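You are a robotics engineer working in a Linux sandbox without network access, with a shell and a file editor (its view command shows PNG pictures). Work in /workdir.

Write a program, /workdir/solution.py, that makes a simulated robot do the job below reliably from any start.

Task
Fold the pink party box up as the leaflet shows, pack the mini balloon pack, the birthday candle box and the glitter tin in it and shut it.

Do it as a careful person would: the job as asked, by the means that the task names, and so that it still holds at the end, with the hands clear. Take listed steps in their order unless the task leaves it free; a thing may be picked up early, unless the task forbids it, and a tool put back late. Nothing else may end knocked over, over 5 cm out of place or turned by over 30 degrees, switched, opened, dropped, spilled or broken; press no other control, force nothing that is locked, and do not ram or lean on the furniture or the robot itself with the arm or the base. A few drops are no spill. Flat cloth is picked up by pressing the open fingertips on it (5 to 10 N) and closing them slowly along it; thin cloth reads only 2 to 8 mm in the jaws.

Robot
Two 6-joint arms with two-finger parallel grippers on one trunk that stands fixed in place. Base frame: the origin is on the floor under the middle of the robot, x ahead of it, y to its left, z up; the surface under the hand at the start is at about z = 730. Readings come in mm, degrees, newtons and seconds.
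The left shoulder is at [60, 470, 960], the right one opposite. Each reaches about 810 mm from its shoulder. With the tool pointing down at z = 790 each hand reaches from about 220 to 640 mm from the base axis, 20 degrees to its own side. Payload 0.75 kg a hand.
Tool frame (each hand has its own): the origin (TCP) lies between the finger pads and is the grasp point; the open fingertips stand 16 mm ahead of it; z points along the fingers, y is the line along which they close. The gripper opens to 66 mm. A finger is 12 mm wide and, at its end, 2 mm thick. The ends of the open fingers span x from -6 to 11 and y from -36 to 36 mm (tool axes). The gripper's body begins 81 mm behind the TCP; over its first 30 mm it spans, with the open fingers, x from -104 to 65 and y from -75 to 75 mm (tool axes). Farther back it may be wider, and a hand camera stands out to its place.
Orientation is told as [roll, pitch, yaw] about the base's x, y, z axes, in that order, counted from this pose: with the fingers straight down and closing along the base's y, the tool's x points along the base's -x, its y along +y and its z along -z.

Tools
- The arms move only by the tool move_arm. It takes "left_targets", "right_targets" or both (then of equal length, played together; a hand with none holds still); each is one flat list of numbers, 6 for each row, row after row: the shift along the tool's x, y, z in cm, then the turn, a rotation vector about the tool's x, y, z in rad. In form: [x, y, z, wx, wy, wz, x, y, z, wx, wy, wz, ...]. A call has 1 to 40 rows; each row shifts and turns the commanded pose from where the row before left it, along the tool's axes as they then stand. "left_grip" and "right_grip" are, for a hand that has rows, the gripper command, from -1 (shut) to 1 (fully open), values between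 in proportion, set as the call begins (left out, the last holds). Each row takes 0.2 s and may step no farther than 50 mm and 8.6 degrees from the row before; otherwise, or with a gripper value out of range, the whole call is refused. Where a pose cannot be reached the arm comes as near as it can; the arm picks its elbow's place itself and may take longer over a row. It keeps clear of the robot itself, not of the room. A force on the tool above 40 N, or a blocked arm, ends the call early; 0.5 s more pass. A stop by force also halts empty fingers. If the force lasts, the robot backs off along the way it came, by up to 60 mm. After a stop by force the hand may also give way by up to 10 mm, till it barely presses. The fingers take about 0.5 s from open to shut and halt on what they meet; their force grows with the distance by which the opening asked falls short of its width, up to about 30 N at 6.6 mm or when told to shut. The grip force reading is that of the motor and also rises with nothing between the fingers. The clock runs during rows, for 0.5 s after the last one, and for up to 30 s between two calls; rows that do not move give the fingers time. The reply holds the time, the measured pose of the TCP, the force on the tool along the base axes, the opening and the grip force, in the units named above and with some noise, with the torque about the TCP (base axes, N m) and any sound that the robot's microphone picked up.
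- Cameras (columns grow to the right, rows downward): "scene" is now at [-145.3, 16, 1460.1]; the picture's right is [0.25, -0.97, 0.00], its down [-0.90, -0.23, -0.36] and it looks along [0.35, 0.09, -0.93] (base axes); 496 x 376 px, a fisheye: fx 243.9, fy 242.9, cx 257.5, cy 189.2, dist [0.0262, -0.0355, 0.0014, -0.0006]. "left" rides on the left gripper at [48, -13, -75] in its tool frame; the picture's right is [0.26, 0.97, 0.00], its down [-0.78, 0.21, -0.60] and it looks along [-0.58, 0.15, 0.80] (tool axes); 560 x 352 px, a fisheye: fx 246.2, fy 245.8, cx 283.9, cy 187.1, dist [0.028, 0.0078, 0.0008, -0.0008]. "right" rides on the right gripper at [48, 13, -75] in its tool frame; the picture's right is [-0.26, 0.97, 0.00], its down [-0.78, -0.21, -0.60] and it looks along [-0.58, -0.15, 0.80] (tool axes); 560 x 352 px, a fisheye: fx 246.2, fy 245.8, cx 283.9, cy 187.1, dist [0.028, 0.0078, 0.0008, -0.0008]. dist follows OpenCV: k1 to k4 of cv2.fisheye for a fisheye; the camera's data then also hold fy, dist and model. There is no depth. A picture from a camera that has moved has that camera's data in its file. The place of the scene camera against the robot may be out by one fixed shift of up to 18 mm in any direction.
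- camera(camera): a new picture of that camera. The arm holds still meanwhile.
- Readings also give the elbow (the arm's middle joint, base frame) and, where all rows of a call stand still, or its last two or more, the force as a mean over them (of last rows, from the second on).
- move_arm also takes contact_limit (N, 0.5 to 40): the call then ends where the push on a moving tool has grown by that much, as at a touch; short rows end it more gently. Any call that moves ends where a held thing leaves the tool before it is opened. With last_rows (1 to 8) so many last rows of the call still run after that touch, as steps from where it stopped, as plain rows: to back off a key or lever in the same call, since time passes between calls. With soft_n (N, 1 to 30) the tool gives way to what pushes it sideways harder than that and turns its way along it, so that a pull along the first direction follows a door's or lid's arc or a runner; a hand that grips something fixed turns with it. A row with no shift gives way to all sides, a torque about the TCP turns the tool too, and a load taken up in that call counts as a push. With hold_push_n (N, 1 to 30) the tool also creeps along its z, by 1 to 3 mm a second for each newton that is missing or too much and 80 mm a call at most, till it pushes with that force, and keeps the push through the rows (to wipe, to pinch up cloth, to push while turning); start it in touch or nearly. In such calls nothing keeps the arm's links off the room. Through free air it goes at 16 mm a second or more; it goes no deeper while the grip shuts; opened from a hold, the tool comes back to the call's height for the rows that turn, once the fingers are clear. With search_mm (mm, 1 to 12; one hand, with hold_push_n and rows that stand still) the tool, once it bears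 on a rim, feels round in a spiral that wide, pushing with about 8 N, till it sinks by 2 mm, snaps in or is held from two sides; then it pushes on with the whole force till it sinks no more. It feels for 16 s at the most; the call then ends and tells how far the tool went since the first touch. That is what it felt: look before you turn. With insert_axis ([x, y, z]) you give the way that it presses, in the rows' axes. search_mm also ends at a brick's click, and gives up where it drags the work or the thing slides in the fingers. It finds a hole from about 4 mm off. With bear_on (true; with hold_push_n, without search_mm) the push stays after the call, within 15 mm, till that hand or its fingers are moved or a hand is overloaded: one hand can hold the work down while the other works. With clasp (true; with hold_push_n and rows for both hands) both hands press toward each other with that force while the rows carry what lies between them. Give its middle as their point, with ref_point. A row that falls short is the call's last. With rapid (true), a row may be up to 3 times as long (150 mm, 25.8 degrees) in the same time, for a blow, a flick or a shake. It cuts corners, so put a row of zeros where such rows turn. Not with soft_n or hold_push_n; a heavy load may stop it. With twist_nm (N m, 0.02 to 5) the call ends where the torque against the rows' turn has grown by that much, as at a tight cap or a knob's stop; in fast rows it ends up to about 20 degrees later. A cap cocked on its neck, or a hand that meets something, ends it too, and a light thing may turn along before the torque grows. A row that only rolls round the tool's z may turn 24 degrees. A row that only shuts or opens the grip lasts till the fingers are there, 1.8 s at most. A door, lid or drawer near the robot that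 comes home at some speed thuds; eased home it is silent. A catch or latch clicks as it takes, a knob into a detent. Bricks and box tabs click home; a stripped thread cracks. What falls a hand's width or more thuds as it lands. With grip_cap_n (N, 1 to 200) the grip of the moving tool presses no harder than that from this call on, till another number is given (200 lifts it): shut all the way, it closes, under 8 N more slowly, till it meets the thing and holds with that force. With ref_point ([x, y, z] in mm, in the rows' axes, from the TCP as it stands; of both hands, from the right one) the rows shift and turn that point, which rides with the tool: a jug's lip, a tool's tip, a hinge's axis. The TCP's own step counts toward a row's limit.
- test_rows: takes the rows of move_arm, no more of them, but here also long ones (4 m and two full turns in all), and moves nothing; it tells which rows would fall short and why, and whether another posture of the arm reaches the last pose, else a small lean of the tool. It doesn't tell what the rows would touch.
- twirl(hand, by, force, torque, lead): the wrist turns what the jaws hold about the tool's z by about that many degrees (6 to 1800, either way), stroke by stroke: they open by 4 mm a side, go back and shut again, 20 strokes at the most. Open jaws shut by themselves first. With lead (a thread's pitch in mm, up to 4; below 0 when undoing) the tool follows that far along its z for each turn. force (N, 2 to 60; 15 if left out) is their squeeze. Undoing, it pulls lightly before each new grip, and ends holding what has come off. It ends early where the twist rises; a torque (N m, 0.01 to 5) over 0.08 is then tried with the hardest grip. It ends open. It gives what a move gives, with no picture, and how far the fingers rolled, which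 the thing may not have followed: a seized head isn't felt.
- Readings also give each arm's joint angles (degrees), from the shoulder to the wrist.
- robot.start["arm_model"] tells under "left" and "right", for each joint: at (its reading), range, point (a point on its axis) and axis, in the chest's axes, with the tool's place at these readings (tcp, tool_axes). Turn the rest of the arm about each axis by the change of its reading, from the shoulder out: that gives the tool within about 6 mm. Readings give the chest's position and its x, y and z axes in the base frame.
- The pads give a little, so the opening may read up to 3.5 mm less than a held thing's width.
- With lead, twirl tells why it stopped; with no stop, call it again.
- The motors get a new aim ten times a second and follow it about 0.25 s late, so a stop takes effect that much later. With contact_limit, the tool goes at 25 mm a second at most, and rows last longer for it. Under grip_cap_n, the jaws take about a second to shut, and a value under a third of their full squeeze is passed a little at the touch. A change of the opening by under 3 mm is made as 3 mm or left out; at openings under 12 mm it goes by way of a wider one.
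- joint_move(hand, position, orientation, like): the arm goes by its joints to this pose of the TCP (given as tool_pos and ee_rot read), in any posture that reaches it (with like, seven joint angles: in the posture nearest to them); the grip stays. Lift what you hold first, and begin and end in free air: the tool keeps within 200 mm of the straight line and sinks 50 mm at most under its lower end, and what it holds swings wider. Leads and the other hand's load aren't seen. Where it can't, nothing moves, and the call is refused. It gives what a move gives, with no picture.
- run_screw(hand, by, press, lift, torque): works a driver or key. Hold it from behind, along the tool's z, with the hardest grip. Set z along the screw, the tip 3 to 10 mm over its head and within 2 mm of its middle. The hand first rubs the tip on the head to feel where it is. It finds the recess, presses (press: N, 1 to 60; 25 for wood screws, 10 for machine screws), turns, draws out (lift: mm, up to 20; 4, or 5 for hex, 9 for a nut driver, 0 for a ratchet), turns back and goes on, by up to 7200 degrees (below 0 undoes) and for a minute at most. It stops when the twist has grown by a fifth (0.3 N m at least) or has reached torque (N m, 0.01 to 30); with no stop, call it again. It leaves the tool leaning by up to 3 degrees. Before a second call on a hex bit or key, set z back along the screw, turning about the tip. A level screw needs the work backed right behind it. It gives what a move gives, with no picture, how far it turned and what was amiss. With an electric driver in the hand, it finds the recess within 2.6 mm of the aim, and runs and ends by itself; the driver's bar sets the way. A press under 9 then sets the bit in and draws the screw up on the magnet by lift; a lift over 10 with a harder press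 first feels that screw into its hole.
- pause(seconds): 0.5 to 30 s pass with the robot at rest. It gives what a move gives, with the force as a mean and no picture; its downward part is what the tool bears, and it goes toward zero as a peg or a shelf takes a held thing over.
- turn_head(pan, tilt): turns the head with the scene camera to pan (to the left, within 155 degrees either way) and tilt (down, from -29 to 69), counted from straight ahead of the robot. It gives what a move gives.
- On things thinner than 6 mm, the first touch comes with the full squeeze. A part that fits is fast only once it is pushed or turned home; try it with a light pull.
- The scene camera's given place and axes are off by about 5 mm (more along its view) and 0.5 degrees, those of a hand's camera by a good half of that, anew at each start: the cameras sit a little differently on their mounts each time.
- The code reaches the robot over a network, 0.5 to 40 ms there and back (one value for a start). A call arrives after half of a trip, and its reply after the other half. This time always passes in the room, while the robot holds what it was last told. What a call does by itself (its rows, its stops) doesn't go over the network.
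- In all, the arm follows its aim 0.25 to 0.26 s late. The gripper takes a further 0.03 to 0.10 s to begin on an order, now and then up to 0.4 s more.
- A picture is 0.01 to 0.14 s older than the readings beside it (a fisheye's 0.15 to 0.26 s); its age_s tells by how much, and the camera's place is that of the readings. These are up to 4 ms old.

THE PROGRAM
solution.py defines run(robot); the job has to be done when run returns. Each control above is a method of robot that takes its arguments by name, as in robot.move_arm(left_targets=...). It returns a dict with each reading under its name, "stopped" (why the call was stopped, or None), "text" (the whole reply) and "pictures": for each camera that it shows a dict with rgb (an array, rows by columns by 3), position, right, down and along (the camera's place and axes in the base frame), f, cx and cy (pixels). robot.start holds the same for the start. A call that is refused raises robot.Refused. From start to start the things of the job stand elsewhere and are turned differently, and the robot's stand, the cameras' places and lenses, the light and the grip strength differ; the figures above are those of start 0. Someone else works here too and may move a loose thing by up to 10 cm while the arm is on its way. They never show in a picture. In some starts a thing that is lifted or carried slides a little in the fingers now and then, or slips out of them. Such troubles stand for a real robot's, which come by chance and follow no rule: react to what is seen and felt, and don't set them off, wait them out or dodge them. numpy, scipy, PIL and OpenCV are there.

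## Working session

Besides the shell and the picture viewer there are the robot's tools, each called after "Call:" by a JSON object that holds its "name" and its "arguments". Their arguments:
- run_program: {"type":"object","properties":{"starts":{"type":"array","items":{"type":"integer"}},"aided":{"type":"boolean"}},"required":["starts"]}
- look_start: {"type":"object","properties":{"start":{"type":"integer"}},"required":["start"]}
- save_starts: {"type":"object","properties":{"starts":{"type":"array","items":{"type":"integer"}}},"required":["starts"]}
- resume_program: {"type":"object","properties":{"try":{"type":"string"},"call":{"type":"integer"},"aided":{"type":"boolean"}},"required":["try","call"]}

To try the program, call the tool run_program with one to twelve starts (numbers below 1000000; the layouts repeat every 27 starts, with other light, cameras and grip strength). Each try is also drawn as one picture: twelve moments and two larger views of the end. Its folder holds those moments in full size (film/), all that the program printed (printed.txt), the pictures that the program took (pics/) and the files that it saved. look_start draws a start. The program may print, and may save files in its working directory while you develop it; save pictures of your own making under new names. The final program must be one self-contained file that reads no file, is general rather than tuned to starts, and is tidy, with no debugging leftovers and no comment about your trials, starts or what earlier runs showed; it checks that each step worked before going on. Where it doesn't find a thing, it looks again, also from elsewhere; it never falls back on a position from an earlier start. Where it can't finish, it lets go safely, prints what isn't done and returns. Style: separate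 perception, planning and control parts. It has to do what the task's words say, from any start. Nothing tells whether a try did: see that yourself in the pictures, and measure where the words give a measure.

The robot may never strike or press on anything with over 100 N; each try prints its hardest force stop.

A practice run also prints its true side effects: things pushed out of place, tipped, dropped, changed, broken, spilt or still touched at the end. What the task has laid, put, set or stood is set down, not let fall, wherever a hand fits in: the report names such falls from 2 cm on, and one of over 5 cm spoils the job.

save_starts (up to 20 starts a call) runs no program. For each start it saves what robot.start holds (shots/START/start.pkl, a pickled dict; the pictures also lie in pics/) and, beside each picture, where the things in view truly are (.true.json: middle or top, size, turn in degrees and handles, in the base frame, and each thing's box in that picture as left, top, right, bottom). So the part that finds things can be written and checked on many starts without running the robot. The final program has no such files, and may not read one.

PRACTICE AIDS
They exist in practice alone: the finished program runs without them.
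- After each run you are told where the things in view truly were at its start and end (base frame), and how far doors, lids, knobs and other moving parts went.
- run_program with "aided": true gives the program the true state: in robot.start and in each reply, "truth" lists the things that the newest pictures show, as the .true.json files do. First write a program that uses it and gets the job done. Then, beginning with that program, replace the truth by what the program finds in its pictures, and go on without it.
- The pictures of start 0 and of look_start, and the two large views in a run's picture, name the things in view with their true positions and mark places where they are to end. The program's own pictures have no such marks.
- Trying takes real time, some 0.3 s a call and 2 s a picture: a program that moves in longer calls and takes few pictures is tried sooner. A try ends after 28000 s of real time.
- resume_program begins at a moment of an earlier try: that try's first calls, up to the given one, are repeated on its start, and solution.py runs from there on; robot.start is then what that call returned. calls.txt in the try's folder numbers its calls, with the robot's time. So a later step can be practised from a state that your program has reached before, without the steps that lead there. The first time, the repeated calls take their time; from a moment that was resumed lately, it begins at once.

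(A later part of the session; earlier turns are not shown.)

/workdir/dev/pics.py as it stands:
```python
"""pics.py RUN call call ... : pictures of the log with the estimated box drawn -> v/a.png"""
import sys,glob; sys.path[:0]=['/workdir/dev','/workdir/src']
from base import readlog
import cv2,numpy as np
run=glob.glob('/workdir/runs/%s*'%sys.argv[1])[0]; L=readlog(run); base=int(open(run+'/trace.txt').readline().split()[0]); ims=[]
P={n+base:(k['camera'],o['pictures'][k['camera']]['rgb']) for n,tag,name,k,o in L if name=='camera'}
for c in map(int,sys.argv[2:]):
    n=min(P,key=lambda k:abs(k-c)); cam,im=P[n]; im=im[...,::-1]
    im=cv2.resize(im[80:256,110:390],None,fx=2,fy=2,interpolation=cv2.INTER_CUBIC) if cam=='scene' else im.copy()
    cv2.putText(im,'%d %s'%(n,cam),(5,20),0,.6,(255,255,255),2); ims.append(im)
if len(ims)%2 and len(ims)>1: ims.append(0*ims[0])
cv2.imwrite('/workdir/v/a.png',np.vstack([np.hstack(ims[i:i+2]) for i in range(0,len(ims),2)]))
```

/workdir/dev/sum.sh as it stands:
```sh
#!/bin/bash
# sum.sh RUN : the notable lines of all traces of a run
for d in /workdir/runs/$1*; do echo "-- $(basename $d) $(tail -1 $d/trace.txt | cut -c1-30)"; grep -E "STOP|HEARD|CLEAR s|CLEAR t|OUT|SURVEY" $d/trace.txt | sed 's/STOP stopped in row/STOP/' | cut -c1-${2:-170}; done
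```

Call:
{"name": "run_program", "arguments": {"starts": [49,52,32,38,44,41], "aided": true}}

```text
start 49: the program ran to its end; ended at 210 s after 171 calls; force stops 1, the hardest at 40 N; side effects: none; picture: runs/077_start49/film.png
truly, at the start (base frame, mm): pink party box middle [265.0, 278.0, 731.0], turned -126.0 degrees; mini balloon pack middle [436.0, -194.0, 747.0], turned -116.0 degrees; pink party box inside top [268.0, 275.0, 733.0], turned -126.0 degrees; birthday candle box middle [289.0, -108.0, 747.0], turned -123.0 degrees; glitter tin middle [363.0, -151.0, 747.0], turned -120.0 degrees; pink party box back wall middle [329.0, 231.0, 731.0], turned to -0.0 degrees (shut 90.0, open 0.0); pink party box lid middle [391.0, 185.0, 731.0], turned to -0.0 degrees (shut 90.0, open 0.0); pink party box left lid wing middle [446.0, 259.0, 731.0], turned to 0.0 degrees (shut 90.0, open 0.0); pink party box left back ear middle [388.0, 314.0, 731.0], turned to 0.0 degrees (shut 90.0, open 0.0); pink party box right lid wing middle [337.0, 111.0, 731.0], turned to 0.0 degrees (shut 90.0, open 0.0); pink party box right back ear middle [267.0, 149.0, 731.0], turned to 0.0 degrees (shut 90.0, open 0.0); pink party box tuck flap middle [451.0, 141.0, 731.0], turned to -0.0 degrees (shut 90.0, open 0.0); pink party box left outer wall middle [331.0, 367.0, 731.0], turned to -0.0 degrees (shut 90.0, open 0.0); pink party box right outer wall middle [200.0, 188.0, 731.0], turned to -0.0 degrees (shut 90.0, open 0.0); pink party box left wall top middle [349.0, 392.0, 731.0], turned to -0.0 degrees (shut 90.0, open 0.0); pink party box right wall top middle [181.0, 163.0, 731.0], turned to -0.0 degrees (shut 90.0, open 0.0)
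truly, at the end (base frame, mm): pink party box middle [386.0, 300.0, 732.0], turned -70.0 degrees; mini balloon pack middle [436.0, -194.0, 747.0], turned -116.0 degrees; pink party box inside top [390.0, 301.0, 733.0], turned -70.0 degrees; birthday candle box middle [289.0, -108.0, 747.0], turned -123.0 degrees; glitter tin middle [363.0, -151.0, 747.0], turned -120.0 degrees; goods board middle [363.0, -151.0, 734.0], turned -120.0 degrees; pink party box left front ear middle [280.0, 370.0, 743.0], turned to -0.0 degrees (shut 90.0, open 0.0); pink party box left outer wall middle [348.0, 404.0, 732.0], turned to 0.3 degrees (shut 90.0, open 0.0); pink party box left wall top middle [337.0, 433.0, 732.0], turned to -0.2 degrees (shut 90.0, open 0.0); pink party box left inner wall middle [327.0, 461.0, 732.0], turned to -0.1 degrees (shut 90.0, open 0.0); pink party box left back ear middle [424.0, 423.0, 732.0], turned to 0.0 degrees (shut 90.0, open 0.0); pink party box front wall middle [315.0, 273.0, 743.0], turned to 25.6 degrees (shut 90.0, open 0.0); pink party box back wall middle [461.0, 327.0, 732.0], turned to -0.1 degrees (shut 90.0, open 0.0); pink party box left lid wing middle [502.0, 441.0, 732.0], turned to 0.2 degrees (shut 90.0, open 0.0); pink party box lid middle [533.0, 354.0, 732.0], turned to 0.1 degrees (shut 90.0, open 0.0); pink party box right front ear middle [352.0, 178.0, 743.0], turned to 1.2 degrees (shut 90.0, open 0.0)
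truly, parts that move: pink party box back wall turns from 90 (shut) to 0 (open) degrees: -0 at the start, -0.4 to 0.2 on the way, -0.1 at the end; pink party box lid turns from 90 (shut) to 0 (open) degrees: -0 at the start, -0.2 to 0.1 on the way, 0.1 at the end; pink party box left lid wing turns from 90 (shut) to 0 (open) degrees: 0 at the start, 0 to 0.2 on the way, 0.2 at the end; pink party box left back ear turns from 90 (shut) to 0 (open) degrees: 0 at the start, 0 to 0.1 on the way, 0 at the end; pink party box right lid wing turns from 90 (shut) to 0 (open) degrees: 0 at the start, 0 to 0 on the way, -0 at the end; pink party box right back ear turns from 90 (shut) to 0 (open) degrees: 0 at the start, 0 to 0.2 on the way, 0.2 at the end; pink party box tuck flap turns from 90 (shut) to 0 (open) degrees: -0 at the start, -0 to -0 on the way, -0 at the end; pink party box left outer wall turns from 90 (shut) to 0 (open) degrees: -0 at the start, -0 to 3.2 on the way, 0.3 at the end
Trouble in raising the front and back walls: stopped in row 11 (left hand): the force on the tool passed its limit at 40 N (the readings are from after the stop)
Trouble in raising the front and back walls: the right arm does not reach [321. 141. 975.]
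Trouble in raising the front and back walls: the right arm does not reach [321. 141. 975.]
Not done: raising the front and back walls, folding in the ears, rolling the left wall, rolling the right wall, packing the goods, folding the lid's flaps, shutting the lid.

start 52: the program ran to its end; ended at 198 s after 170 calls; force stops 0; side effects: partybox is still touched; partybox front is still touched; picture: runs/077_start52/film.png
truly, at the start (base frame, mm): pink party box middle [442.0, 234.0, 731.0], turned -59.0 degrees; mini balloon pack middle [536.0, -141.0, 747.0], turned -93.0 degrees; pink party box inside top [445.0, 236.0, 733.0], turned -59.0 degrees; birthday candle box middle [368.0, -120.0, 747.0], turned -100.0 degrees; glitter tin middle [452.0, -131.0, 747.0], turned -97.0 degrees; pink party box front wall middle [375.0, 194.0, 731.0], turned to 0.0 degrees (shut 90.0, open 0.0); pink party box left front ear middle [323.0, 282.0, 731.0], turned to -0.0 degrees (shut 90.0, open 0.0); pink party box left outer wall middle [385.0, 329.0, 731.0], turned to -0.0 degrees (shut 90.0, open 0.0); pink party box right front ear middle [428.0, 107.0, 731.0], turned to -0.0 degrees (shut 90.0, open 0.0); pink party box left wall top middle [369.0, 356.0, 731.0], turned to -0.0 degrees (shut 90.0, open 0.0); goods board middle [452.0, -131.0, 734.0], turned -97.0 degrees; pink party box right outer wall middle [499.0, 139.0, 731.0], turned to -0.0 degrees (shut 90.0, open 0.0); pink party box back wall middle [510.0, 275.0, 731.0], turned to -0.0 degrees (shut 90.0, open 0.0); pink party box left inner wall middle [353.0, 382.0, 731.0], turned to -0.0 degrees (shut 90.0, open 0.0); pink party box left back ear middle [456.0, 362.0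, 731.0], turned to 0.0 degrees (shut 90.0, open 0.0); pink party box right wall top middle [515.0, 113.0, 731.0], turned to -0.0 degrees (shut 90.0, open 0.0)
truly, at the end (base frame, mm): pink party box middle [356.0, 476.0, 1041.0], turned 0.0 degrees; mini balloon pack middle [536.0, -141.0, 747.0], turned -93.0 degrees; pink party box inside top [356.0, 478.0, 1045.0], turned 0.0 degrees; birthday candle box middle [368.0, -120.0, 747.0], turned -100.0 degrees; glitter tin middle [452.0, -131.0, 747.0], turned -97.0 degrees; pink party box front wall middle [355.0, 410.0, 1002.0], turned to 25.3 degrees (shut 90.0, open 0.0); pink party box left front ear middle [253.0, 412.0, 1003.0], turned to 0.3 degrees (shut 90.0, open 0.0); pink party box left outer wall middle [245.0, 477.0, 1042.0], turned to 0.6 degrees (shut 90.0, open 0.0); pink party box right front ear middle [457.0, 410.0, 1002.0], turned to 0.3 degrees (shut 90.0, open 0.0); pink party box left wall top middle [214.0, 477.0, 1042.0], turned to -0.0 degrees (shut 90.0, open 0.0); pink party box back wall middle [356.0, 538.0, 1091.0], turned to -0.5 degrees (shut 90.0, open 0.0); pink party box right outer wall middle [467.0, 475.0, 1041.0], turned to 0.3 degrees (shut 90.0, open 0.0); pink party box left inner wall middle [184.0, 477.0, 1042.0], turned to -0.0 degrees (shut 90.0, open 0.0); pink party box left back ear middle [254.0, 538.0, 1090.0], turned to 0.0 degrees (shut 90.0, open 0.0); pink party box right wall top middle [497.0, 475.0, 1041.0], turned to -0.0 degrees (shut 90.0, open 0.0); pink party box right back ear middle [459.0, 536.0, 1089.0], turned to 0.1 degrees (shut 90.0, open 0.0)
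truly, parts that move: pink party box front wall turns from 90 (shut) to 0 (open) degrees: 0 at the start, 0 to 58.4 on the way, 25.3 at the end; pink party box left front ear turns from 90 (shut) to 0 (open) degrees: -0 at the start, -0 to 0.3 on the way, 0.3 at the end; pink party box left outer wall turns from 90 (shut) to 0 (open) degrees: -0 at the start, -0 to 4.1 on the way, 0.6 at the end; pink party box right front ear turns from 90 (shut) to 0 (open) degrees: -0 at the start, -0 to 0.3 on the way, 0.3 at the end; pink party box left wall top turns from 90 (shut) to 0 (open) degrees: -0 at the start, -0 to -0 on the way, -0 at the end; pink party box right outer wall turns from 90 (shut) to 0 (open) degrees: -0 at the start, -0.3 to 3.4 on the way, 0.3 at the end; pink party box back wall turns from 90 (shut) to 0 (open) degrees: -0 at the start, -0.6 to -0 on the way, -0.5 at the end; pink party box left inner wall turns from 90 (shut) to 0 (open) degrees: -0 at the start, -0 to -0 on the way, -0 at the end
Trouble in raising the front and back walls: the left arm does not reach [459. 238. 753.]
Trouble in raising the front and back walls: the box is not to be seen
Trouble in raising the front and back walls: the box is not to be seen
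Not done: raising the front and back walls, folding in the ears, rolling the left wall, rolling the right wall, packing the goods, folding the lid's flaps, shutting the lid.

start 32: the program ran to its end; ended at 175 s after 140 calls; force stops 0; side effects: partybox is still touched; partybox front is still touched; picture: runs/077_start32/film.png
truly, at the start (base frame, mm): pink party box middle [470.0, 286.0, 731.0], turned -87.0 degrees; mini balloon pack middle [491.0, -233.0, 747.0], turned 162.0 degrees; pink party box inside top [474.0, 286.0, 733.0], turned -87.0 degrees; birthday candle box middle [555.0, -76.0, 747.0], turned 155.0 degrees; glitter tin middle [523.0, -154.0, 747.0], turned 158.0 degrees; pink party box front wall middle [391.0, 282.0, 731.0], turned to 0.0 degrees (shut 90.0, open 0.0); pink party box right front ear middle [398.0, 180.0, 731.0], turned to -0.0 degrees (shut 90.0, open 0.0); pink party box right outer wall middle [476.0, 175.0, 731.0], turned to -0.0 degrees (shut 90.0, open 0.0); pink party box right wall top middle [478.0, 145.0, 731.0], turned to -0.0 degrees (shut 90.0, open 0.0); pink party box right inner wall middle [479.0, 115.0, 731.0], turned to -0.0 degrees (shut 90.0, open 0.0); pink party box left front ear middle [387.0, 384.0, 731.0], turned to -0.0 degrees (shut 90.0, open 0.0); pink party box right back ear middle [553.0, 188.0, 731.0], turned to 0.0 degrees (shut 90.0, open 0.0); pink party box back wall middle [549.0, 291.0, 731.0], turned to -0.0 degrees (shut 90.0, open 0.0); pink party box left outer wall middle [464.0, 397.0, 731.0], turned to -0.0 degrees (shut 90.0, open 0.0); pink party box left wall top middle [462.0, 428.0, 731.0], turned to -0.0 degrees (shut 90.0, open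 0.0); pink party box left back ear middle [542.0, 393.0, 731.0], turned to 0.0 degrees (shut 90.0, open 0.0)
truly, at the end (base frame, mm): pink party box middle [362.0, 470.0, 1043.0], turned 0.0 degrees; mini balloon pack middle [491.0, -233.0, 747.0], turned 162.0 degrees; pink party box inside top [362.0, 472.0, 1046.0], turned 0.0 degrees; birthday candle box middle [555.0, -76.0, 747.0], turned 155.0 degrees; glitter tin middle [523.0, -154.0, 747.0], turned 158.0 degrees; pink party box front wall middle [362.0, 404.0, 1004.0], turned to 24.7 degrees (shut 90.0, open 0.0); pink party box left front ear middle [259.0, 405.0, 1004.0], turned to 0.2 degrees (shut 90.0, open 0.0); pink party box left outer wall middle [251.0, 470.0, 1042.0], turned to 0.3 degrees (shut 90.0, open 0.0); pink party box right front ear middle [464.0, 404.0, 1004.0], turned to 0.1 degrees (shut 90.0, open 0.0); pink party box left wall top middle [220.0, 470.0, 1042.0], turned to -0.0 degrees (shut 90.0, open 0.0); pink party box back wall middle [362.0, 532.0, 1092.0], turned to -0.8 degrees (shut 90.0, open 0.0); pink party box right outer wall middle [473.0, 470.0, 1043.0], turned to -0.0 degrees (shut 90.0, open 0.0); pink party box left inner wall middle [190.0, 470.0, 1043.0], turned to -0.0 degrees (shut 90.0, open 0.0); pink party box left back ear middle [259.0, 531.0, 1091.0], turned to 0.4 degrees (shut 90.0, open 0.0); pink party box right wall top middle [503.0, 470.0, 1043.0], turned to -0.1 degrees (shut 90.0, open 0.0); pink party box right back ear middle [464.0, 531.0, 1091.0], turned to 0.4 degrees (shut 90.0, open 0.0)
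truly, parts that move: pink party box front wall turns from 90 (shut) to 0 (open) degrees: 0 at the start, 0 to 56.8 on the way, 24.7 at the end; pink party box right front ear turns from 90 (shut) to 0 (open) degrees: -0 at the start, -0 to 0.1 on the way, 0.1 at the end; pink party box right outer wall turns from 90 (shut) to 0 (open) degrees: -0 at the start, -0.1 to 3 on the way, -0 at the end; pink party box right wall top turns from 90 (shut) to 0 (open) degrees: -0 at the start, -0.1 to -0 on the way, -0.1 at the end; pink party box right inner wall turns from 90 (shut) to 0 (open) degrees: -0 at the start, -0 to -0 on the way, -0 at the end; pink party box left front ear turns from 90 (shut) to 0 (open) degrees: -0 at the start, -0 to 0.2 on the way, 0.2 at the end; pink party box right back ear turns from 90 (shut) to 0 (open) degrees: 0 at the start, 0 to 0.4 on the way, 0.4 at the end; pink party box back wall turns from 90 (shut) to 0 (open) degrees: -0 at the start, -0.8 to 0.1 on the way, -0.8 at the end
Trouble in raising the front and back walls: the left arm does not reach [437. 257. 752.]
Trouble in raising the front and back walls: the box is not to be seen
Trouble in raising the front and back walls: the box is not to be seen
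Not done: raising the front and back walls, folding in the ears, rolling the left wall, rolling the right wall, packing the goods, folding the lid's flaps, shutting the lid.

start 38: the program ran to its end; ended at 798 s after 486 calls; force stops 0; side effects: none; picture: runs/077_start38/film.png
truly, at the start (base frame, mm): pink party box middle [335.0, 290.0, 731.0], turned -92.0 degrees; mini balloon pack middle [280.0, -64.0, 747.0], turned 84.0 degrees; pink party box inside top [339.0, 290.0, 733.0], turned -92.0 degrees; birthday candle box middle [448.0, -94.0, 747.0], turned 77.0 degrees; glitter tin middle [364.0, -79.0, 747.0], turned 80.0 degrees; goods board middle [364.0, -79.0, 734.0], turned 80.0 degrees; pink party box back wall middle [414.0, 288.0, 731.0], turned to -0.0 degrees (shut 90.0, open 0.0); pink party box left outer wall middle [338.0, 401.0, 731.0], turned to -0.0 degrees (shut 90.0, open 0.0); pink party box left back ear middle [415.0, 390.0, 731.0], turned to 0.0 degrees (shut 90.0, open 0.0); pink party box front wall middle [256.0, 293.0, 731.0], turned to 0.0 degrees (shut 90.0, open 0.0); pink party box right inner wall middle [329.0, 119.0, 731.0], turned to -0.0 degrees (shut 90.0, open 0.0); pink party box left wall top middle [339.0, 432.0, 731.0], turned to -0.0 degrees (shut 90.0, open 0.0); pink party box left front ear middle [260.0, 395.0, 731.0], turned to -0.0 degrees (shut 90.0, open 0.0); pink party box left inner wall middle [340.0, 462.0, 731.0], turned to -0.0 degrees (shut 90.0, open 0.0); pink party box right outer wall middle [331.0, 179.0, 731.0], turned to -0.0 degrees (shut 90.0, open 0.0); pink party box right wall top middle [330.0, 149.0, 731.0], turned to -0.0 degrees (shut 90.0, open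 0.0)
truly, at the end (base frame, mm): pink party box inside top [324.0, 105.0, 733.0], turned -91.0 degrees; pink party box right wall top middle [319.0, 25.0, 787.0], turned to 82.6 degrees (shut 90.0, open 0.0); goods board middle [364.0, -79.0, 734.0], turned 80.0 degrees; pink party box right outer wall middle [319.0, 21.0, 759.0], turned to 89.5 degrees (shut 90.0, open 0.0); pink party box right lid wing middle [319.0, 34.0, 766.0], turned to 93.3 degrees (shut 90.0, open 0.0); pink party box right inner wall middle [319.0, 29.0, 761.0], turned to 96.6 degrees (shut 90.0, open 0.0); pink party box right front ear middle [289.0, 25.0, 758.0], turned to 89.4 degrees (shut 90.0, open 0.0); pink party box left wall top middle [321.0, 185.0, 787.0], turned to 84.0 degrees (shut 90.0, open 0.0); pink party box left outer wall middle [321.0, 188.0, 759.0], turned to 89.5 degrees (shut 90.0, open 0.0); pink party box lid middle [320.0, 105.0, 786.0], turned to 89.0 degrees (shut 90.0, open 0.0); pink party box left inner wall middle [321.0, 181.0, 761.0], turned to 95.2 degrees (shut 90.0, open 0.0); pink party box back wall middle [371.0, 104.0, 759.0], turned to 91.3 degrees (shut 90.0, open 0.0); pink party box tuck flap middle [271.0, 106.0, 762.0], turned to 90.6 degrees (shut 90.0, open 0.0); pink party box front wall middle [268.0, 106.0, 759.0], turned to 89.1 degrees (shut 90.0, open 0.0); box leaflet middle [656.0, 582.0, 863.0], turned -81.0 degrees; bubble tub middle [618.0, -417.0, 1172.0], turned -89.0 degrees
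truly, parts that move: pink party box back wall turns from 90 (shut) to 0 (open) degrees: -0 at the start, -0.2 to 135.3 on the way, 91.3 at the end; pink party box left outer wall turns from 90 (shut) to 0 (open) degrees: -0 at the start, -0.2 to 90.5 on the way, 89.5 at the end; pink party box left back ear turns from 90 (shut) to 0 (open) degrees: 0 at the start, -1.2 to 143.2 on the way, 89.4 at the end; pink party box front wall turns from 90 (shut) to 0 (open) degrees: 0 at the start, 0 to 139 on the way, 89.1 at the end; pink party box right inner wall turns from 90 (shut) to 0 (open) degrees: -0 at the start, -3.5 to 109.9 on the way, 96.6 at the end; pink party box left wall top turns from 90 (shut) to 0 (open) degrees: -0 at the start, -0.2 to 99.4 on the way, 84 at the end; pink party box left front ear turns from 90 (shut) to 0 (open) degrees: -0 at the start, -6.1 to 138.5 on the way, 89.4 at the end; pink party box left inner wall turns from 90 (shut) to 0 (open) degrees: -0 at the start, -1.9 to 110.3 on the way, 95.2 at the end
The box is folded, packed and shut.

start 44: the program ran to its end; ended at 954 s after 575 calls; force stops 1, the hardest at 40 N; side effects: none; picture: runs/077_start44/film.png
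truly, at the start (base frame, mm): pink party box middle [240.0, 206.0, 731.0], turned -88.0 degrees; mini balloon pack middle [327.0, -94.0, 747.0], turned 46.0 degrees; pink party box inside top [244.0, 207.0, 733.0], turned -88.0 degrees; birthday candle box middle [441.0, -220.0, 747.0], turned 39.0 degrees; glitter tin middle [384.0, -157.0, 747.0], turned 42.0 degrees; goods board middle [384.0, -157.0, 734.0], turned 42.0 degrees; pink party box right back ear middle [320.0, 106.0, 731.0], turned to 0.0 degrees (shut 90.0, open 0.0); pink party box back wall middle [319.0, 209.0, 731.0], turned to -0.0 degrees (shut 90.0, open 0.0); pink party box right lid wing middle [400.0, 119.0, 731.0], turned to 0.0 degrees (shut 90.0, open 0.0); pink party box right outer wall middle [243.0, 95.0, 731.0], turned to -0.0 degrees (shut 90.0, open 0.0); pink party box lid middle [397.0, 211.0, 731.0], turned to -0.0 degrees (shut 90.0, open 0.0); pink party box right wall top middle [244.0, 65.0, 731.0], turned to -0.0 degrees (shut 90.0, open 0.0); pink party box right inner wall middle [245.0, 35.0, 731.0], turned to -0.0 degrees (shut 90.0, open 0.0); pink party box right front ear middle [165.0, 102.0, 731.0], turned to -0.0 degrees (shut 90.0, open 0.0); pink party box tuck flap middle [470.0, 213.0, 731.0], turned to -0.0 degrees (shut 90.0, open 0.0); pink party box left back ear middle [315.0, 311.0, 731.0], turned to 0.0 degrees (shut 90.0, open 0.0)
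truly, at the end (base frame, mm): pink party box inside top [322.0, 106.0, 733.0], turned -89.0 degrees; goods board middle [384.0, -157.0, 734.0], turned 42.0 degrees; pink party box right wall top middle [319.0, 26.0, 787.0], turned to 86.0 degrees (shut 90.0, open 0.0); pink party box right outer wall middle [319.0, 23.0, 759.0], turned to 89.5 degrees (shut 90.0, open 0.0); pink party box right inner wall middle [319.0, 30.0, 760.0], turned to 93.2 degrees (shut 90.0, open 0.0); pink party box right lid wing middle [319.0, 36.0, 765.0], turned to 94.8 degrees (shut 90.0, open 0.0); pink party box right front ear middle [289.0, 26.0, 758.0], turned to 89.4 degrees (shut 90.0, open 0.0); pink party box left wall top middle [317.0, 187.0, 787.0], turned to 82.8 degrees (shut 90.0, open 0.0); pink party box left outer wall middle [317.0, 190.0, 759.0], turned to 89.5 degrees (shut 90.0, open 0.0); pink party box left inner wall middle [317.0, 183.0, 761.0], turned to 96.4 degrees (shut 90.0, open 0.0); pink party box left front ear middle [288.0, 186.0, 758.0], turned to 89.4 degrees (shut 90.0, open 0.0); pink party box lid middle [318.0, 106.0, 784.0], turned to 91.2 degrees (shut 90.0, open 0.0); pink party box back wall middle [369.0, 107.0, 759.0], turned to 91.3 degrees (shut 90.0, open 0.0); pink party box tuck flap middle [269.0, 106.0, 758.0], turned to 88.3 degrees (shut 90.0, open 0.0); pink party box front wall middle [266.0, 106.0, 759.0], turned to 89.2 degrees (shut 90.0, open 0.0); box leaflet middle [621.0, 530.0, 863.0], turned -99.0 degrees
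truly, parts that move: pink party box right back ear turns from 90 (shut) to 0 (open) degrees: 0 at the start, -1.4 to 138.8 on the way, 89.5 at the end; pink party box back wall turns from 90 (shut) to 0 (open) degrees: -0 at the start, -0.1 to 136.2 on the way, 91.3 at the end; pink party box right lid wing turns from 90 (shut) to 0 (open) degrees: 0 at the start, -0.2 to 159.8 on the way, 94.8 at the end; pink party box right outer wall turns from 90 (shut) to 0 (open) degrees: -0 at the start, -5.8 to 90.5 on the way, 89.5 at the end; pink party box lid turns from 90 (shut) to 0 (open) degrees: -0 at the start, -1.2 to 91.2 on the way, 91.2 at the end; pink party box right wall top turns from 90 (shut) to 0 (open) degrees: -0 at the start, -2.1 to 99.5 on the way, 86 at the end; pink party box right inner wall turns from 90 (shut) to 0 (open) degrees: -0 at the start, -4 to 109.7 on the way, 93.2 at the end; pink party box right front ear turns from 90 (shut) to 0 (open) degrees: -0 at the start, -4.8 to 137.9 on the way, 89.4 at the end
Trouble in rolling the left wall: stopped in row 14 (left hand): the force on the tool passed its limit at 40 N (the readings are from after the stop)
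Trouble in rolling the right wall: the right outer wall stands at only 11 degrees
The box is folded, packed and shut.

start 41: the program ran to its end; ended at 174 s after 141 calls; force stops 0; side effects: partybox is still touched; partybox front is still touched; picture: runs/077_start41/film.png
truly, at the start (base frame, mm): pink party box middle [437.0, 256.0, 731.0], turned -75.0 degrees; mini balloon pack middle [417.0, -91.0, 747.0], turned 102.0 degrees; pink party box inside top [441.0, 257.0, 733.0], turned -75.0 degrees; birthday candle box middle [585.0, -68.0, 747.0], turned 95.0 degrees; glitter tin middle [501.0, -80.0, 747.0], turned 98.0 degrees; pink party box front wall middle [361.0, 236.0, 731.0], turned to 0.0 degrees (shut 90.0, open 0.0); goods board middle [501.0, -80.0, 734.0], turned 98.0 degrees; pink party box left front ear middle [336.0, 335.0, 731.0], turned to -0.0 degrees (shut 90.0, open 0.0); pink party box right front ear middle [388.0, 137.0, 731.0], turned to -0.0 degrees (shut 90.0, open 0.0); pink party box left outer wall middle [408.0, 363.0, 731.0], turned to -0.0 degrees (shut 90.0, open 0.0); pink party box right outer wall middle [465.0, 149.0, 731.0], turned to -0.0 degrees (shut 90.0, open 0.0); pink party box back wall middle [513.0, 276.0, 731.0], turned to -0.0 degrees (shut 90.0, open 0.0); pink party box left wall top middle [400.0, 393.0, 731.0], turned to -0.0 degrees (shut 90.0, open 0.0); pink party box right wall top middle [473.0, 119.0, 731.0], turned to -0.0 degrees (shut 90.0, open 0.0); pink party box left back ear middle [486.0, 375.0, 731.0], turned to 0.0 degrees (shut 90.0, open 0.0); pink party box right back ear middle [538.0, 177.0, 731.0], turned to 0.0 degrees (shut 90.0, open 0.0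)
truly, at the end (base frame, mm): pink party box middle [365.0, 481.0, 1039.0], turned 0.0 degrees; mini balloon pack middle [417.0, -91.0, 747.0], turned 102.0 degrees; pink party box inside top [365.0, 483.0, 1043.0], turned 0.0 degrees; birthday candle box middle [585.0, -68.0, 747.0], turned 95.0 degrees; glitter tin middle [501.0, -80.0, 747.0], turned 98.0 degrees; pink party box front wall middle [366.0, 412.0, 1005.0], turned to 25.1 degrees (shut 90.0, open 0.0); pink party box left front ear middle [263.0, 412.0, 1005.0], turned to 0.6 degrees (shut 90.0, open 0.0); pink party box left outer wall middle [254.0, 480.0, 1038.0], turned to 0.4 degrees (shut 90.0, open 0.0); pink party box right front ear middle [468.0, 413.0, 1006.0], turned to 0.1 degrees (shut 90.0, open 0.0); pink party box left wall top middle [223.0, 480.0, 1038.0], turned to -0.0 degrees (shut 90.0, open 0.0); pink party box back wall middle [364.0, 546.0, 1084.0], turned to -0.4 degrees (shut 90.0, open 0.0); pink party box right outer wall middle [476.0, 481.0, 1040.0], turned to 0.4 degrees (shut 90.0, open 0.0); pink party box left inner wall middle [193.0, 479.0, 1038.0], turned to -0.0 degrees (shut 90.0, open 0.0); pink party box left back ear middle [262.0, 544.0, 1083.0], turned to 0.1 degrees (shut 90.0, open 0.0); pink party box right wall top middle [507.0, 481.0, 1041.0], turned to -0.0 degrees (shut 90.0, open 0.0); pink party box right back ear middle [467.0, 545.0, 1084.0], turned to 0.0 degrees (shut 90.0, open 0.0)
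truly, parts that move: pink party box front wall turns from 90 (shut) to 0 (open) degrees: 0 at the start, 0 to 59.5 on the way, 25.1 at the end; pink party box left front ear turns from 90 (shut) to 0 (open) degrees: -0 at the start, -0 to 0.6 on the way, 0.6 at the end; pink party box right front ear turns from 90 (shut) to 0 (open) degrees: -0 at the start, -0 to 0.1 on the way, 0.1 at the end; pink party box left outer wall turns from 90 (shut) to 0 (open) degrees: -0 at the start, -0 to 3.8 on the way, 0.4 at the end; pink party box right outer wall turns from 90 (shut) to 0 (open) degrees: -0 at the start, -0.3 to 2.8 on the way, 0.4 at the end; pink party box back wall turns from 90 (shut) to 0 (open) degrees: -0 at the start, -0.5 to 0.1 on the way, -0.4 at the end; pink party box left wall top turns from 90 (shut) to 0 (open) degrees: -0 at the start, -0 to -0 on the way, -0 at the end; pink party box right wall top turns from 90 (shut) to 0 (open) degrees: -0 at the start, -0 to -0 on the way, -0 at the end
Trouble in raising the front and back walls: the left arm does not reach [429. 230. 754.]
Trouble in raising the front and back walls: the box is not to be seen
Trouble in raising the front and back walls: the box is not to be seen
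Not done: raising the front and back walls, folding in the ears, rolling the left wall, rolling the right wall, packing the goods, folding the lid's flaps, shutting the lid.
```

```bash
cd /workdir && dev/sum.sh 077
```

```text
-- 077_start32 140 175s park<clear_hands:518 
110 147s CLEAR the left arm does not reach [437. 257. 752.]
122 160s CLEAR the box is not to be seen
134 170s CLEAR the box is not to be seen
-- 077_start38 486 798s park<clear_hands:518 
258 424s lock_tab:329<roll_side l [-9 82 19] e[4 1 3] g10.3 F[-6 8 8] lwt=82 liw=99 HEARD click
298 484s lock_tab:335<roll_side r [-7 -78 24] e[6 2 10] g9.9 F[7 11 1] rwt=80 riw=100 HEARD click
-- 077_start41 141 174s park<clear_hands:518 
111 146s CLEAR the left arm does not reach [429. 230. 754.]
123 158s CLEAR the box is not to be seen
135 168s CLEAR the box is not to be seen
-- 077_start44 575 954s park<clear_hands:518 
266 433s roll_side:309<close_left_side l [-14 78 55] e[1 5 13] g65.7 F[4 -6 -2] lfe=89 lbe=89 low=82 lwt=89 liw=14 STOP 14 (left hand): the force on the tool passed its l
266 433s CLEAR stopped in row 14 (left hand): the force on the tool passed its limit at 40 N (the readings are from after the stop)
284 467s SURVEY [346 138 1] true[345 135 1] low=44(45) lwt=50(50) liw=10(8)
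317 513s lock_tab:329<roll_side l [-12 84 15] e[3 2 3] g10.1 F[-6 10 8] lwt=81 liw=100 HEARD click
335 544s CLEAR the right outer wall stands at only 11 degrees
351 577s SURVEY [317 106 -0] true[316 102 -1] row=12(7) rwt=35(46) riw=5(1)
391 641s lock_tab:329<roll_side r [-9 -78 25] e[5 1 7] g10.1 F[-7 -21 9] rwt=86 riw=94 HEARD click
-- 077_start49 171 210s park<clear_hands:518 
139 173s lever_front_wall:90<raise_long_walls l [-66 29 22] e[-4 -1 4] g52.9 F[8 -2 1] fw=48 box[350 233 -19 0] STOP 11 (left hand): the force on the tool passed its limi
139 173s CLEAR stopped in row 11 (left hand): the force on the tool passed its limit at 40 N (the readings are from after the stop)
153 191s CLEAR the right arm does not reach [321. 141. 975.]
165 204s CLEAR the right arm does not reach [321. 141. 975.]
-- 077_start52 170 198s park<clear_hands:518 
140 170s CLEAR the left arm does not reach [459. 238. 753.]
152 182s CLEAR the box is not to be seen
164 192s CLEAR the box is not to be seen
```

```bash
cd /workdir/runs && for s in 49 52; do echo "-- $s"; sed -n '/== drag_blank/,/CLEAR/p' 077_start$s/trace.txt | grep -v -E "swing<|press<|drag_blank:6[67]<raise_long_walls (l|$)" | sed 's/<raise_long_walls//' | cut -c1-150 | head -42; done; sed -n '/== lever_front/,/CLEAR/p' 077_start32/trace.txt | sed 's/<raise_long_walls//' | cut -c1-150 | tail -12
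```

```text
-- 49
57 92s == drag_blank
61 97s LOOK approach:31<drag_blank moved[-0.1 0.6 0.0][0.0 -0.0 -0.0] err[4.9 1.6 0.5][0.0 -0.0 -0.3] 
66 103s drag_blank:63 l [52 2 3] e[-0 -5 -0] g66.1 F[-15 2 20]  box[347 229 -17 0]
70 107s drag_blank:68 
71 107s LOOK drag_blank:68 moved[-11.5 11.2 0.0][0.0 -0.0 -17.1] err[4.8 -0.8 0.2][-0.0 0.3 -0.3] 
75 109s LOOK approach:31<drag_blank moved[0.3 -0.0 0.0][0.0 0.0 0.1] err[5.0 -0.8 0.2][-0.0 0.3 -0.2] 
79 114s drag_blank:63 l [52 2 3] e[-1 -5 -1] g65.8 F[-9 -1 16] 
83 117s drag_blank:68 
84 117s LOOK drag_blank:68 moved[-10.8 10.7 0.0][0.0 -0.0 -17.1] err[4.8 -0.8 0.2][-0.0 0.3 -0.4] 
88 120s LOOK approach:31<drag_blank moved[0.0 0.1 0.0][0.0 0.0 0.1] err[4.8 -0.7 0.2][-0.0 0.3 -0.3] 
92 125s drag_blank:63 l [51 2 3] e[-2 -4 -1] g66.1 F[-12 1 17] 
96 128s drag_blank:68 
97 128s LOOK drag_blank:68 moved[-10.4 9.7 0.0][0.0 -0.0 -16.9] err[4.9 -1.0 -0.3][-0.0 -0.0 -0.1] 
101 130s LOOK approach:31<drag_blank moved[-0.0 -0.1 0.0][0.0 0.0 0.0] err[4.8 -1.1 -0.3][-0.0 -0.0 -0.1] 
106 136s drag_blank:63 l [50 2 3] e[-3 -4 0] g66.1 F[-13 -0 19] 
110 139s drag_blank:68 
111 139s LOOK drag_blank:68 moved[-9.9 10.9 0.0][0.0 0.0 -16.8] err[4.8 -1.2 0.2][-0.0 0.3 -0.1] 
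111 139s == lever_front_wall
115 144s LOOK approach:31<lever_front_wall moved[0.6 0.1 0.0][0.0 -0.0 -0.1] err[5.5 -0.9 -0.0][-0.1 0.0 -0.4] 
116 145s lever_front_wall:78 l [-75 32 32] e[-1 2 1] g66.1 F[2 0 4] 
121 151s lever_front_wall:81 l [-73 29 2] e[1 0 -0] g56.6 F[6 -1 16]  box[343 231 -16 0]
122 152s lever_front_wall:89 l [-73 29 3] e[-0 0 0] g55.7 F[-4 0 15] 
123 156s lever_front_wall:90 l [-61 29 25] e[-0 -0 -0] g53.5 F[-13 3 29] fw=58
124 157s lever_front_wall:91 l [-69 29 20] e[-1 -0 -0] g51.8 F[4 -1 25] fw=39
125 159s lever_front_wall:94 l [-73 28 22] e[-2 -1 -1] g63.8 F[6 -1 -5] fw=27 box[346 229 -17 57]
126 161s lever_front_wall:99 l [-73 28 19] e[-2 0 -0] g63.8 F[5 -2 -8]  box[341 233 -16 131]
128 162s lever_front_wall:100 
129 162s LOOK lever_front_wall:100 moved[-7.8 2.5 0.0][0.0 -0.0 -0.9] err[-79.6 0.7 -104.2][-0.0 39.0 -0.9] fw=37(26)
129 162s == lever_front_wall
133 164s LOOK approach:31<lever_front_wall moved[3.4 1.5 -0.0][-0.0 -0.0 -1.1] err[-66.3 0.1 -89.2][0.1 39.1 -0.6] fw=37(26)
134 165s lever_front_wall:78 l [-73 29 19] e[-1 0 1] g63.8 F[2 -3 1]  box[347 234 -19 97]
138 170s lever_front_wall:81 l [-72 29 12] e[1 0 -1] g53.5 F[15 -1 10] low=3 row=3 box[346 235 -19 23]
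139 173s lever_front_wall:90 l [-66 29 22] e[-4 -1 4] g52.9 F[8 -2 1] fw=48 box[350 233 -19 0] STOP stopped in row 11 (left hand): the force on the to
139 173s CLEAR stopped in row 11 (left hand): the force on the tool passed its limit at 40 N (the readings are from after the stop)
-- 52
57 92s == drag_blank
61 96s LOOK approach:31<drag_blank moved[-0.2 -0.1 0.0][0.0 -0.0 -0.0] err[2.1 -1.8 0.5][0.0 -0.0 0.2] 
66 102s drag_blank:63 l [-47 6 3] e[4 -0 0] g65.6 F[8 -10 15]  box[428 238 28 0]
70 105s drag_blank:68 
71 105s LOOK drag_blank:68 moved[17.0 16.2 0.0][0.0 0.0 27.7] err[2.6 -1.4 0.1][0.1 0.0 0.1] 
75 108s LOOK approach:31<drag_blank moved[-0.2 -0.3 0.0][0.0 0.0 0.1] err[2.5 -1.7 0.1][0.1 0.0 0.2] 
80 114s drag_blank:63 l [-44 4 3] e[4 1 0] g65.6 F[8 -11 15]  box[424 239 27 0]
84 118s drag_blank:68 
85 118s LOOK drag_blank:68 moved[12.7 17.0 0.0][0.0 0.0 26.9] err[2.5 -1.3 0.0][0.1 0.0 -0.0] 
89 120s LOOK approach:31<drag_blank moved[0.1 -0.4 0.0][0.0 0.0 0.0] err[2.5 -1.7 0.0][0.1 0.0 -0.0] 
94 126s drag_blank:63 l [-44 1 3] e[3 -1 0] g65.8 F[7 -8 16] 
98 129s drag_blank:68 
99 129s LOOK drag_blank:68 moved[12.3 19.0 0.0][0.0 -0.0 26.6] err[2.5 -1.4 -0.1][0.1 -0.3 -0.0] 
103 132s LOOK approach:31<drag_blank moved[-0.3 -0.0 0.0][0.0 0.0 0.1] err[2.3 -1.5 -0.1][0.1 -0.3 0.0] 
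108 138s drag_blank:63 l [-37 1 3] e[3 3 0] g65.9 F[5 -4 16]  box[416 237 22 0]
112 141s drag_blank:68 
113 141s LOOK drag_blank:68 moved[7.3 12.2 0.0][0.0 0.0 21.8] err[2.2 -1.3 -0.4][-0.0 0.1 0.1] 
113 141s == lever_front_wall
117 145s LOOK approach:31<lever_front_wall moved[0.7 0.1 0.0][-0.0 -0.0 0.0] err[3.0 -1.3 -0.4][-0.0 0.1 0.1] 
118 146s lever_front_wall:78 l [-77 30 31] e[-1 1 -0] g65.9 F[1 -0 3] 
122 151s lever_front_wall:81 l [-74 28 1] e[1 -0 -0] g58.9 F[2 -3 23]  box[412 236 22 0]
123 152s lever_front_wall:89 l [-74 28 2] e[0 0 -0] g58.7 F[-3 6 21] 
124 155s lever_front_wall:90 l [-64 28 26] e[-2 -1 0] g52.5 F[-9 9 29] fw=58
125 156s lever_front_wall:91 l [-71 28 20] e[-3 -1 -0] g51.4 F[3 -1 26] fw=39
126 157s lever_front_wall:94 l [-75 27 22] e[-5 1 -2] g63.5 F[1 -1 -6] fw=26 box[413 239 22 55]
127 159s lever_front_wall:99 l [-75 27 21] e[-2 2 -1] g63.4 F[2 -8 -6]  box[410 240 23 131]
129 160s lever_front_wall:100 
130 160s LOOK lever_front_wall:100 moved[96.5 -34.7 -0.0][-0.0 -0.0 -2.6] err[-2.0 -37.3 -168.4][-0.2 39.1 -2.4] fw=-22(26)
130 160s == lever_front_wall
134 163s LOOK approach:31<lever_front_wall moved[5.7 -12.5 0.0][-0.0 0.0 -0.4] err[-28.0 -14.7 -50.4][0.6 39.1 -0.4] fw=-22(26)
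135 164s lever_front_wall:78 l [-76 27 19] e[-1 2 -1] g63.4 F[-1 8 6]  box[527 235 19 39]
139 170s lever_front_wall:81 l [-74 27 13] e[1 -0 -1] g53.6 F[15 -4 18] low=4 box[524 231 18 25]
140 170s lever_front_wall:89 l [-74 27 13] e[0 0 -0] g53.4 F[5 7 22] row=3
140 170s CLEAR the left arm does not reach [459. 238. 753.]
99 138s lever_front_wall:100 
100 138s LOOK lever_front_wall:100 moved[78.3 -0.6 -0.0][-0.0 -0.0 3.3] err[-17.0 5.0 -155.3][1.8 38.9 3.0] fw=-17(26)
100 138s == lever_front_wall
101 140s swing<approach:30<lever_front_wall l [-76 35 23] e[0 2 -1] g66.0 F[-3 5 6]  box[501 233 7 62]
104 141s LOOK approach:31<lever_front_wall moved[7.7 -2.5 0.0][-0.0 -0.0 -0.2] err[-31.2 0.8 -54.1][0.6 40.3 -0.0] fw=-17(26)
105 142s lever_front_wall:78 l [-77 34 23] e[0 1 0] g66.0 F[-4 5 8]  box[508 231 7 48]
106 143s press<lever_front_wall:79 l [-78 35 20] e[0 1 0] g66.0 F[-3 6 6]  box[509 235 7 38]
107 144s press<lever_front_wall:79 l [-80 35 17] e[-0 1 0] g66.0 F[-4 7 7] fw=29 box[513 231 6 26]
108 145s press<lever_front_wall:79 l [-80 35 17] e[-0 1 0] g65.9 F[7 7 22] 
109 146s lever_front_wall:81 l [-75 35 13] e[-1 0 0] g53.7 F[13 -2 16] low=3 box[503 229 6 24]
110 147s lever_front_wall:89 l [-75 35 13] e[0 -0 -0] g53.7 F[4 3 18] row=3
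110 147s CLEAR the left arm does not reach [437. 257. 752.]
```

```bash
cd /workdir/runs && for s in 077_start38 077_start44 074_start27 074_start28 074_start29 077_start32 077_start41; do echo "-- $s"; grep -E "^[0-9]+ [0-9]+s (lever_front_wall:(79|8.|9.)|press<lever).* l " $s/trace.txt | sed 's/<raise_long_walls//; s/lever_front_wall//' | grep -v "F.* [0-9]\] *$" | cut -c1-110 | head -7; done
```

```text
-- 077_start38
78 112s press<:79 l [-78 32 2] e[-0 1 0] g65.9 F[-7 7 11] 
79 113s press<:79 l [-78 32 2] e[-0 1 0] g65.9 F[-5 6 23] 
81 116s :89 l [-75 32 3] e[0 0 0] g59.2 F[-4 2 20] 
82 119s :90 l [-65 32 26] e[-2 0 -0] g52.5 F[-11 5 30] fw=58
83 120s :91 l [-73 32 20] e[-3 0 -0] g51.7 F[2 -0 27] fw=40
85 124s :99 l [-78 30 102] e[-0 -0 0] g63.6 F[6 -5 -3] 
96 130s press<:79 l [-73 32 2] e[0 1 0] g63.2 F[1 -0 17] 
-- 077_start44
92 125s press<:79 l [-77 32 2] e[1 -0 1] g65.9 F[-2 6 30] 
93 126s press<:79 l [-77 32 2] e[0 -0 -0] g65.7 F[-3 6 25] 
95 129s :89 l [-77 32 3] e[0 -0 0] g56.8 F[-4 5 22] 
96 132s :90 l [-64 32 26] e[1 -0 0] g53.8 F[-10 7 31] fw=58
97 133s :91 l [-71 32 20] e[0 -0 1] g53.6 F[3 0 25] fw=40
98 134s :94 l [-76 32 80] e[-4 -0 0] g65.5 F[0 -1 -5] fw=26
99 136s :99 l [-77 31 101] e[-1 -2 -1] g65.5 F[6 -5 -3] 
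-- 074_start27
78 113s press<:78 l [-77 28 2] e[-2 -0 0] g66.1 F[-3 3 27] 
80 116s :88 l [-74 29 3] e[0 0 0] g56.3 F[-4 4 17] 
81 119s :89 l [-61 28 26] e[1 -0 0] g53.9 F[-11 6 30] fw=58
82 120s :90 l [-68 28 20] e[1 -0 0] g53.9 F[3 -1 27] fw=40
83 122s :93 l [-72 28 79] e[-3 -1 -0] g65.8 F[1 -1 -5] fw=26
84 124s :98 l [-73 27 101] e[-0 -2 -0] g65.8 F[7 -5 -3] 
95 131s press<:78 l [-70 28 2] e[-0 -1 1] g65.8 F[-4 4 22] 
-- 074_start28
106 145s press<:78 l [-78 29 1] e[-0 0 -0] g65.5 F[-6 6 22] 
107 147s :80 l [-76 29 2] e[4 -0 0] g58.7 F[7 -2 16] 
108 148s :88 l [-76 29 3] e[-0 -0 -0] g58.3 F[-5 2 18] 
109 151s :89 l [-63 28 25] e[0 -1 -1] g54.7 F[-11 6 29] fw=59
110 153s :90 l [-71 28 20] e[-1 -1 -1] g54.0 F[4 -1 24] fw=40
111 154s :93 l [-75 29 80] e[-5 0 -1] g65.9 F[-1 -0 -5] fw=27
112 156s :98 l [-79 29 101] e[-1 -0 -0] g65.9 F[6 -6 -3] 
-- 074_start29
77 112s press<:78 l [-71 31 2] e[1 0 1] g66.1 F[-5 7 10] 
78 112s press<:78 l [-71 32 3] e[1 0 1] g65.8 F[-4 7 28] 
79 113s press<:78 l [-71 32 3] e[1 0 -0] g65.8 F[-5 7 24] 
81 116s :88 l [-70 32 4] e[-0 -0 0] g60.3 F[-5 3 17] 
82 119s :89 l [-56 31 27] e[1 -1 -1] g55.7 F[-10 5 28] fw=61
83 121s :90 l [-66 32 21] e[-1 -0 -1] g53.9 F[2 -2 22] fw=40
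84 122s :93 l [-70 31 83] e[-5 -1 1] g65.8 F[-1 -0 -4] fw=29
-- 077_start32
91 126s press<:79 l [-77 35 1] e[0 1 -0] g66.0 F[-5 5 22] 
92 128s :81 l [-76 36 2] e[2 -0 0] g57.9 F[6 -3 21] 
93 129s :89 l [-76 35 2] e[0 -0 -0] g57.7 F[-6 3 22] 
94 132s :90 l [-65 35 26] e[-2 -1 0] g51.4 F[-15 9 30] fw=57
95 133s :91 l [-72 35 20] e[-2 -1 0] g51.4 F[1 -1 25] fw=39
96 135s :94 l [-76 34 22] e[-4 -1 -2] g63.4 F[1 -1 -6] fw=26 box[424 227 3 56]
97 137s :99 l [-77 34 22] e[-2 -1 -1] g66.0 F[3 -6 -7]  box[420 227 3 131]
-- 077_start41
91 123s press<:79 l [-83 27 2] e[0 -0 1] g66.0 F[-1 4 20] 
92 124s press<:79 l [-83 27 2] e[0 -0 -0] g65.7 F[0 2 20] 
94 127s :89 l [-82 27 3] e[0 0 0] g58.4 F[-4 4 20] 
95 130s :90 l [-68 27 26] e[1 -0 0] g54.8 F[-10 8 29] fw=60
96 132s :91 l [-78 27 20] e[-2 -0 -0] g52.1 F[-2 2 25] fw=38
97 133s :94 l [-82 28 23] e[-5 -0 -2] g64.0 F[2 -2 -5] fw=25 box[409 230 9 54]
98 135s :99 l [-81 28 25] e[-1 -1 -0] g64.0 F[2 -6 -6]  box[405 230 10 132]
```

```bash
cd /workdir && ls runs/077_start41/pics | sed -n '20,60p' | tr '\n' ' '; python3 dev/pics.py 077_start41 99 100
```

```text
027_left.png 030_left.json 030_left.png 034_left.json 034_left.png 039_right.json 039_right.png 043_right.json 043_right.png 047_right.json 047_right.png 050_right.json 050_right.png 054_right.json 054_right.png 057_right.json 057_right.png 061_right.json 061_right.png 065_right.json 065_right.png 069_scene.json 069_scene.png 071_scene.json 071_scene.png 073_left.json 073_left.png 081_scene.json 081_scene.png 083_left.json 083_left.png 085_scene.json 085_scene.png 087_left.json 087_left.png 095_scene.json 095_scene.png 097_left.json 097_left.png 099_scene.json 099_scene.png 
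```

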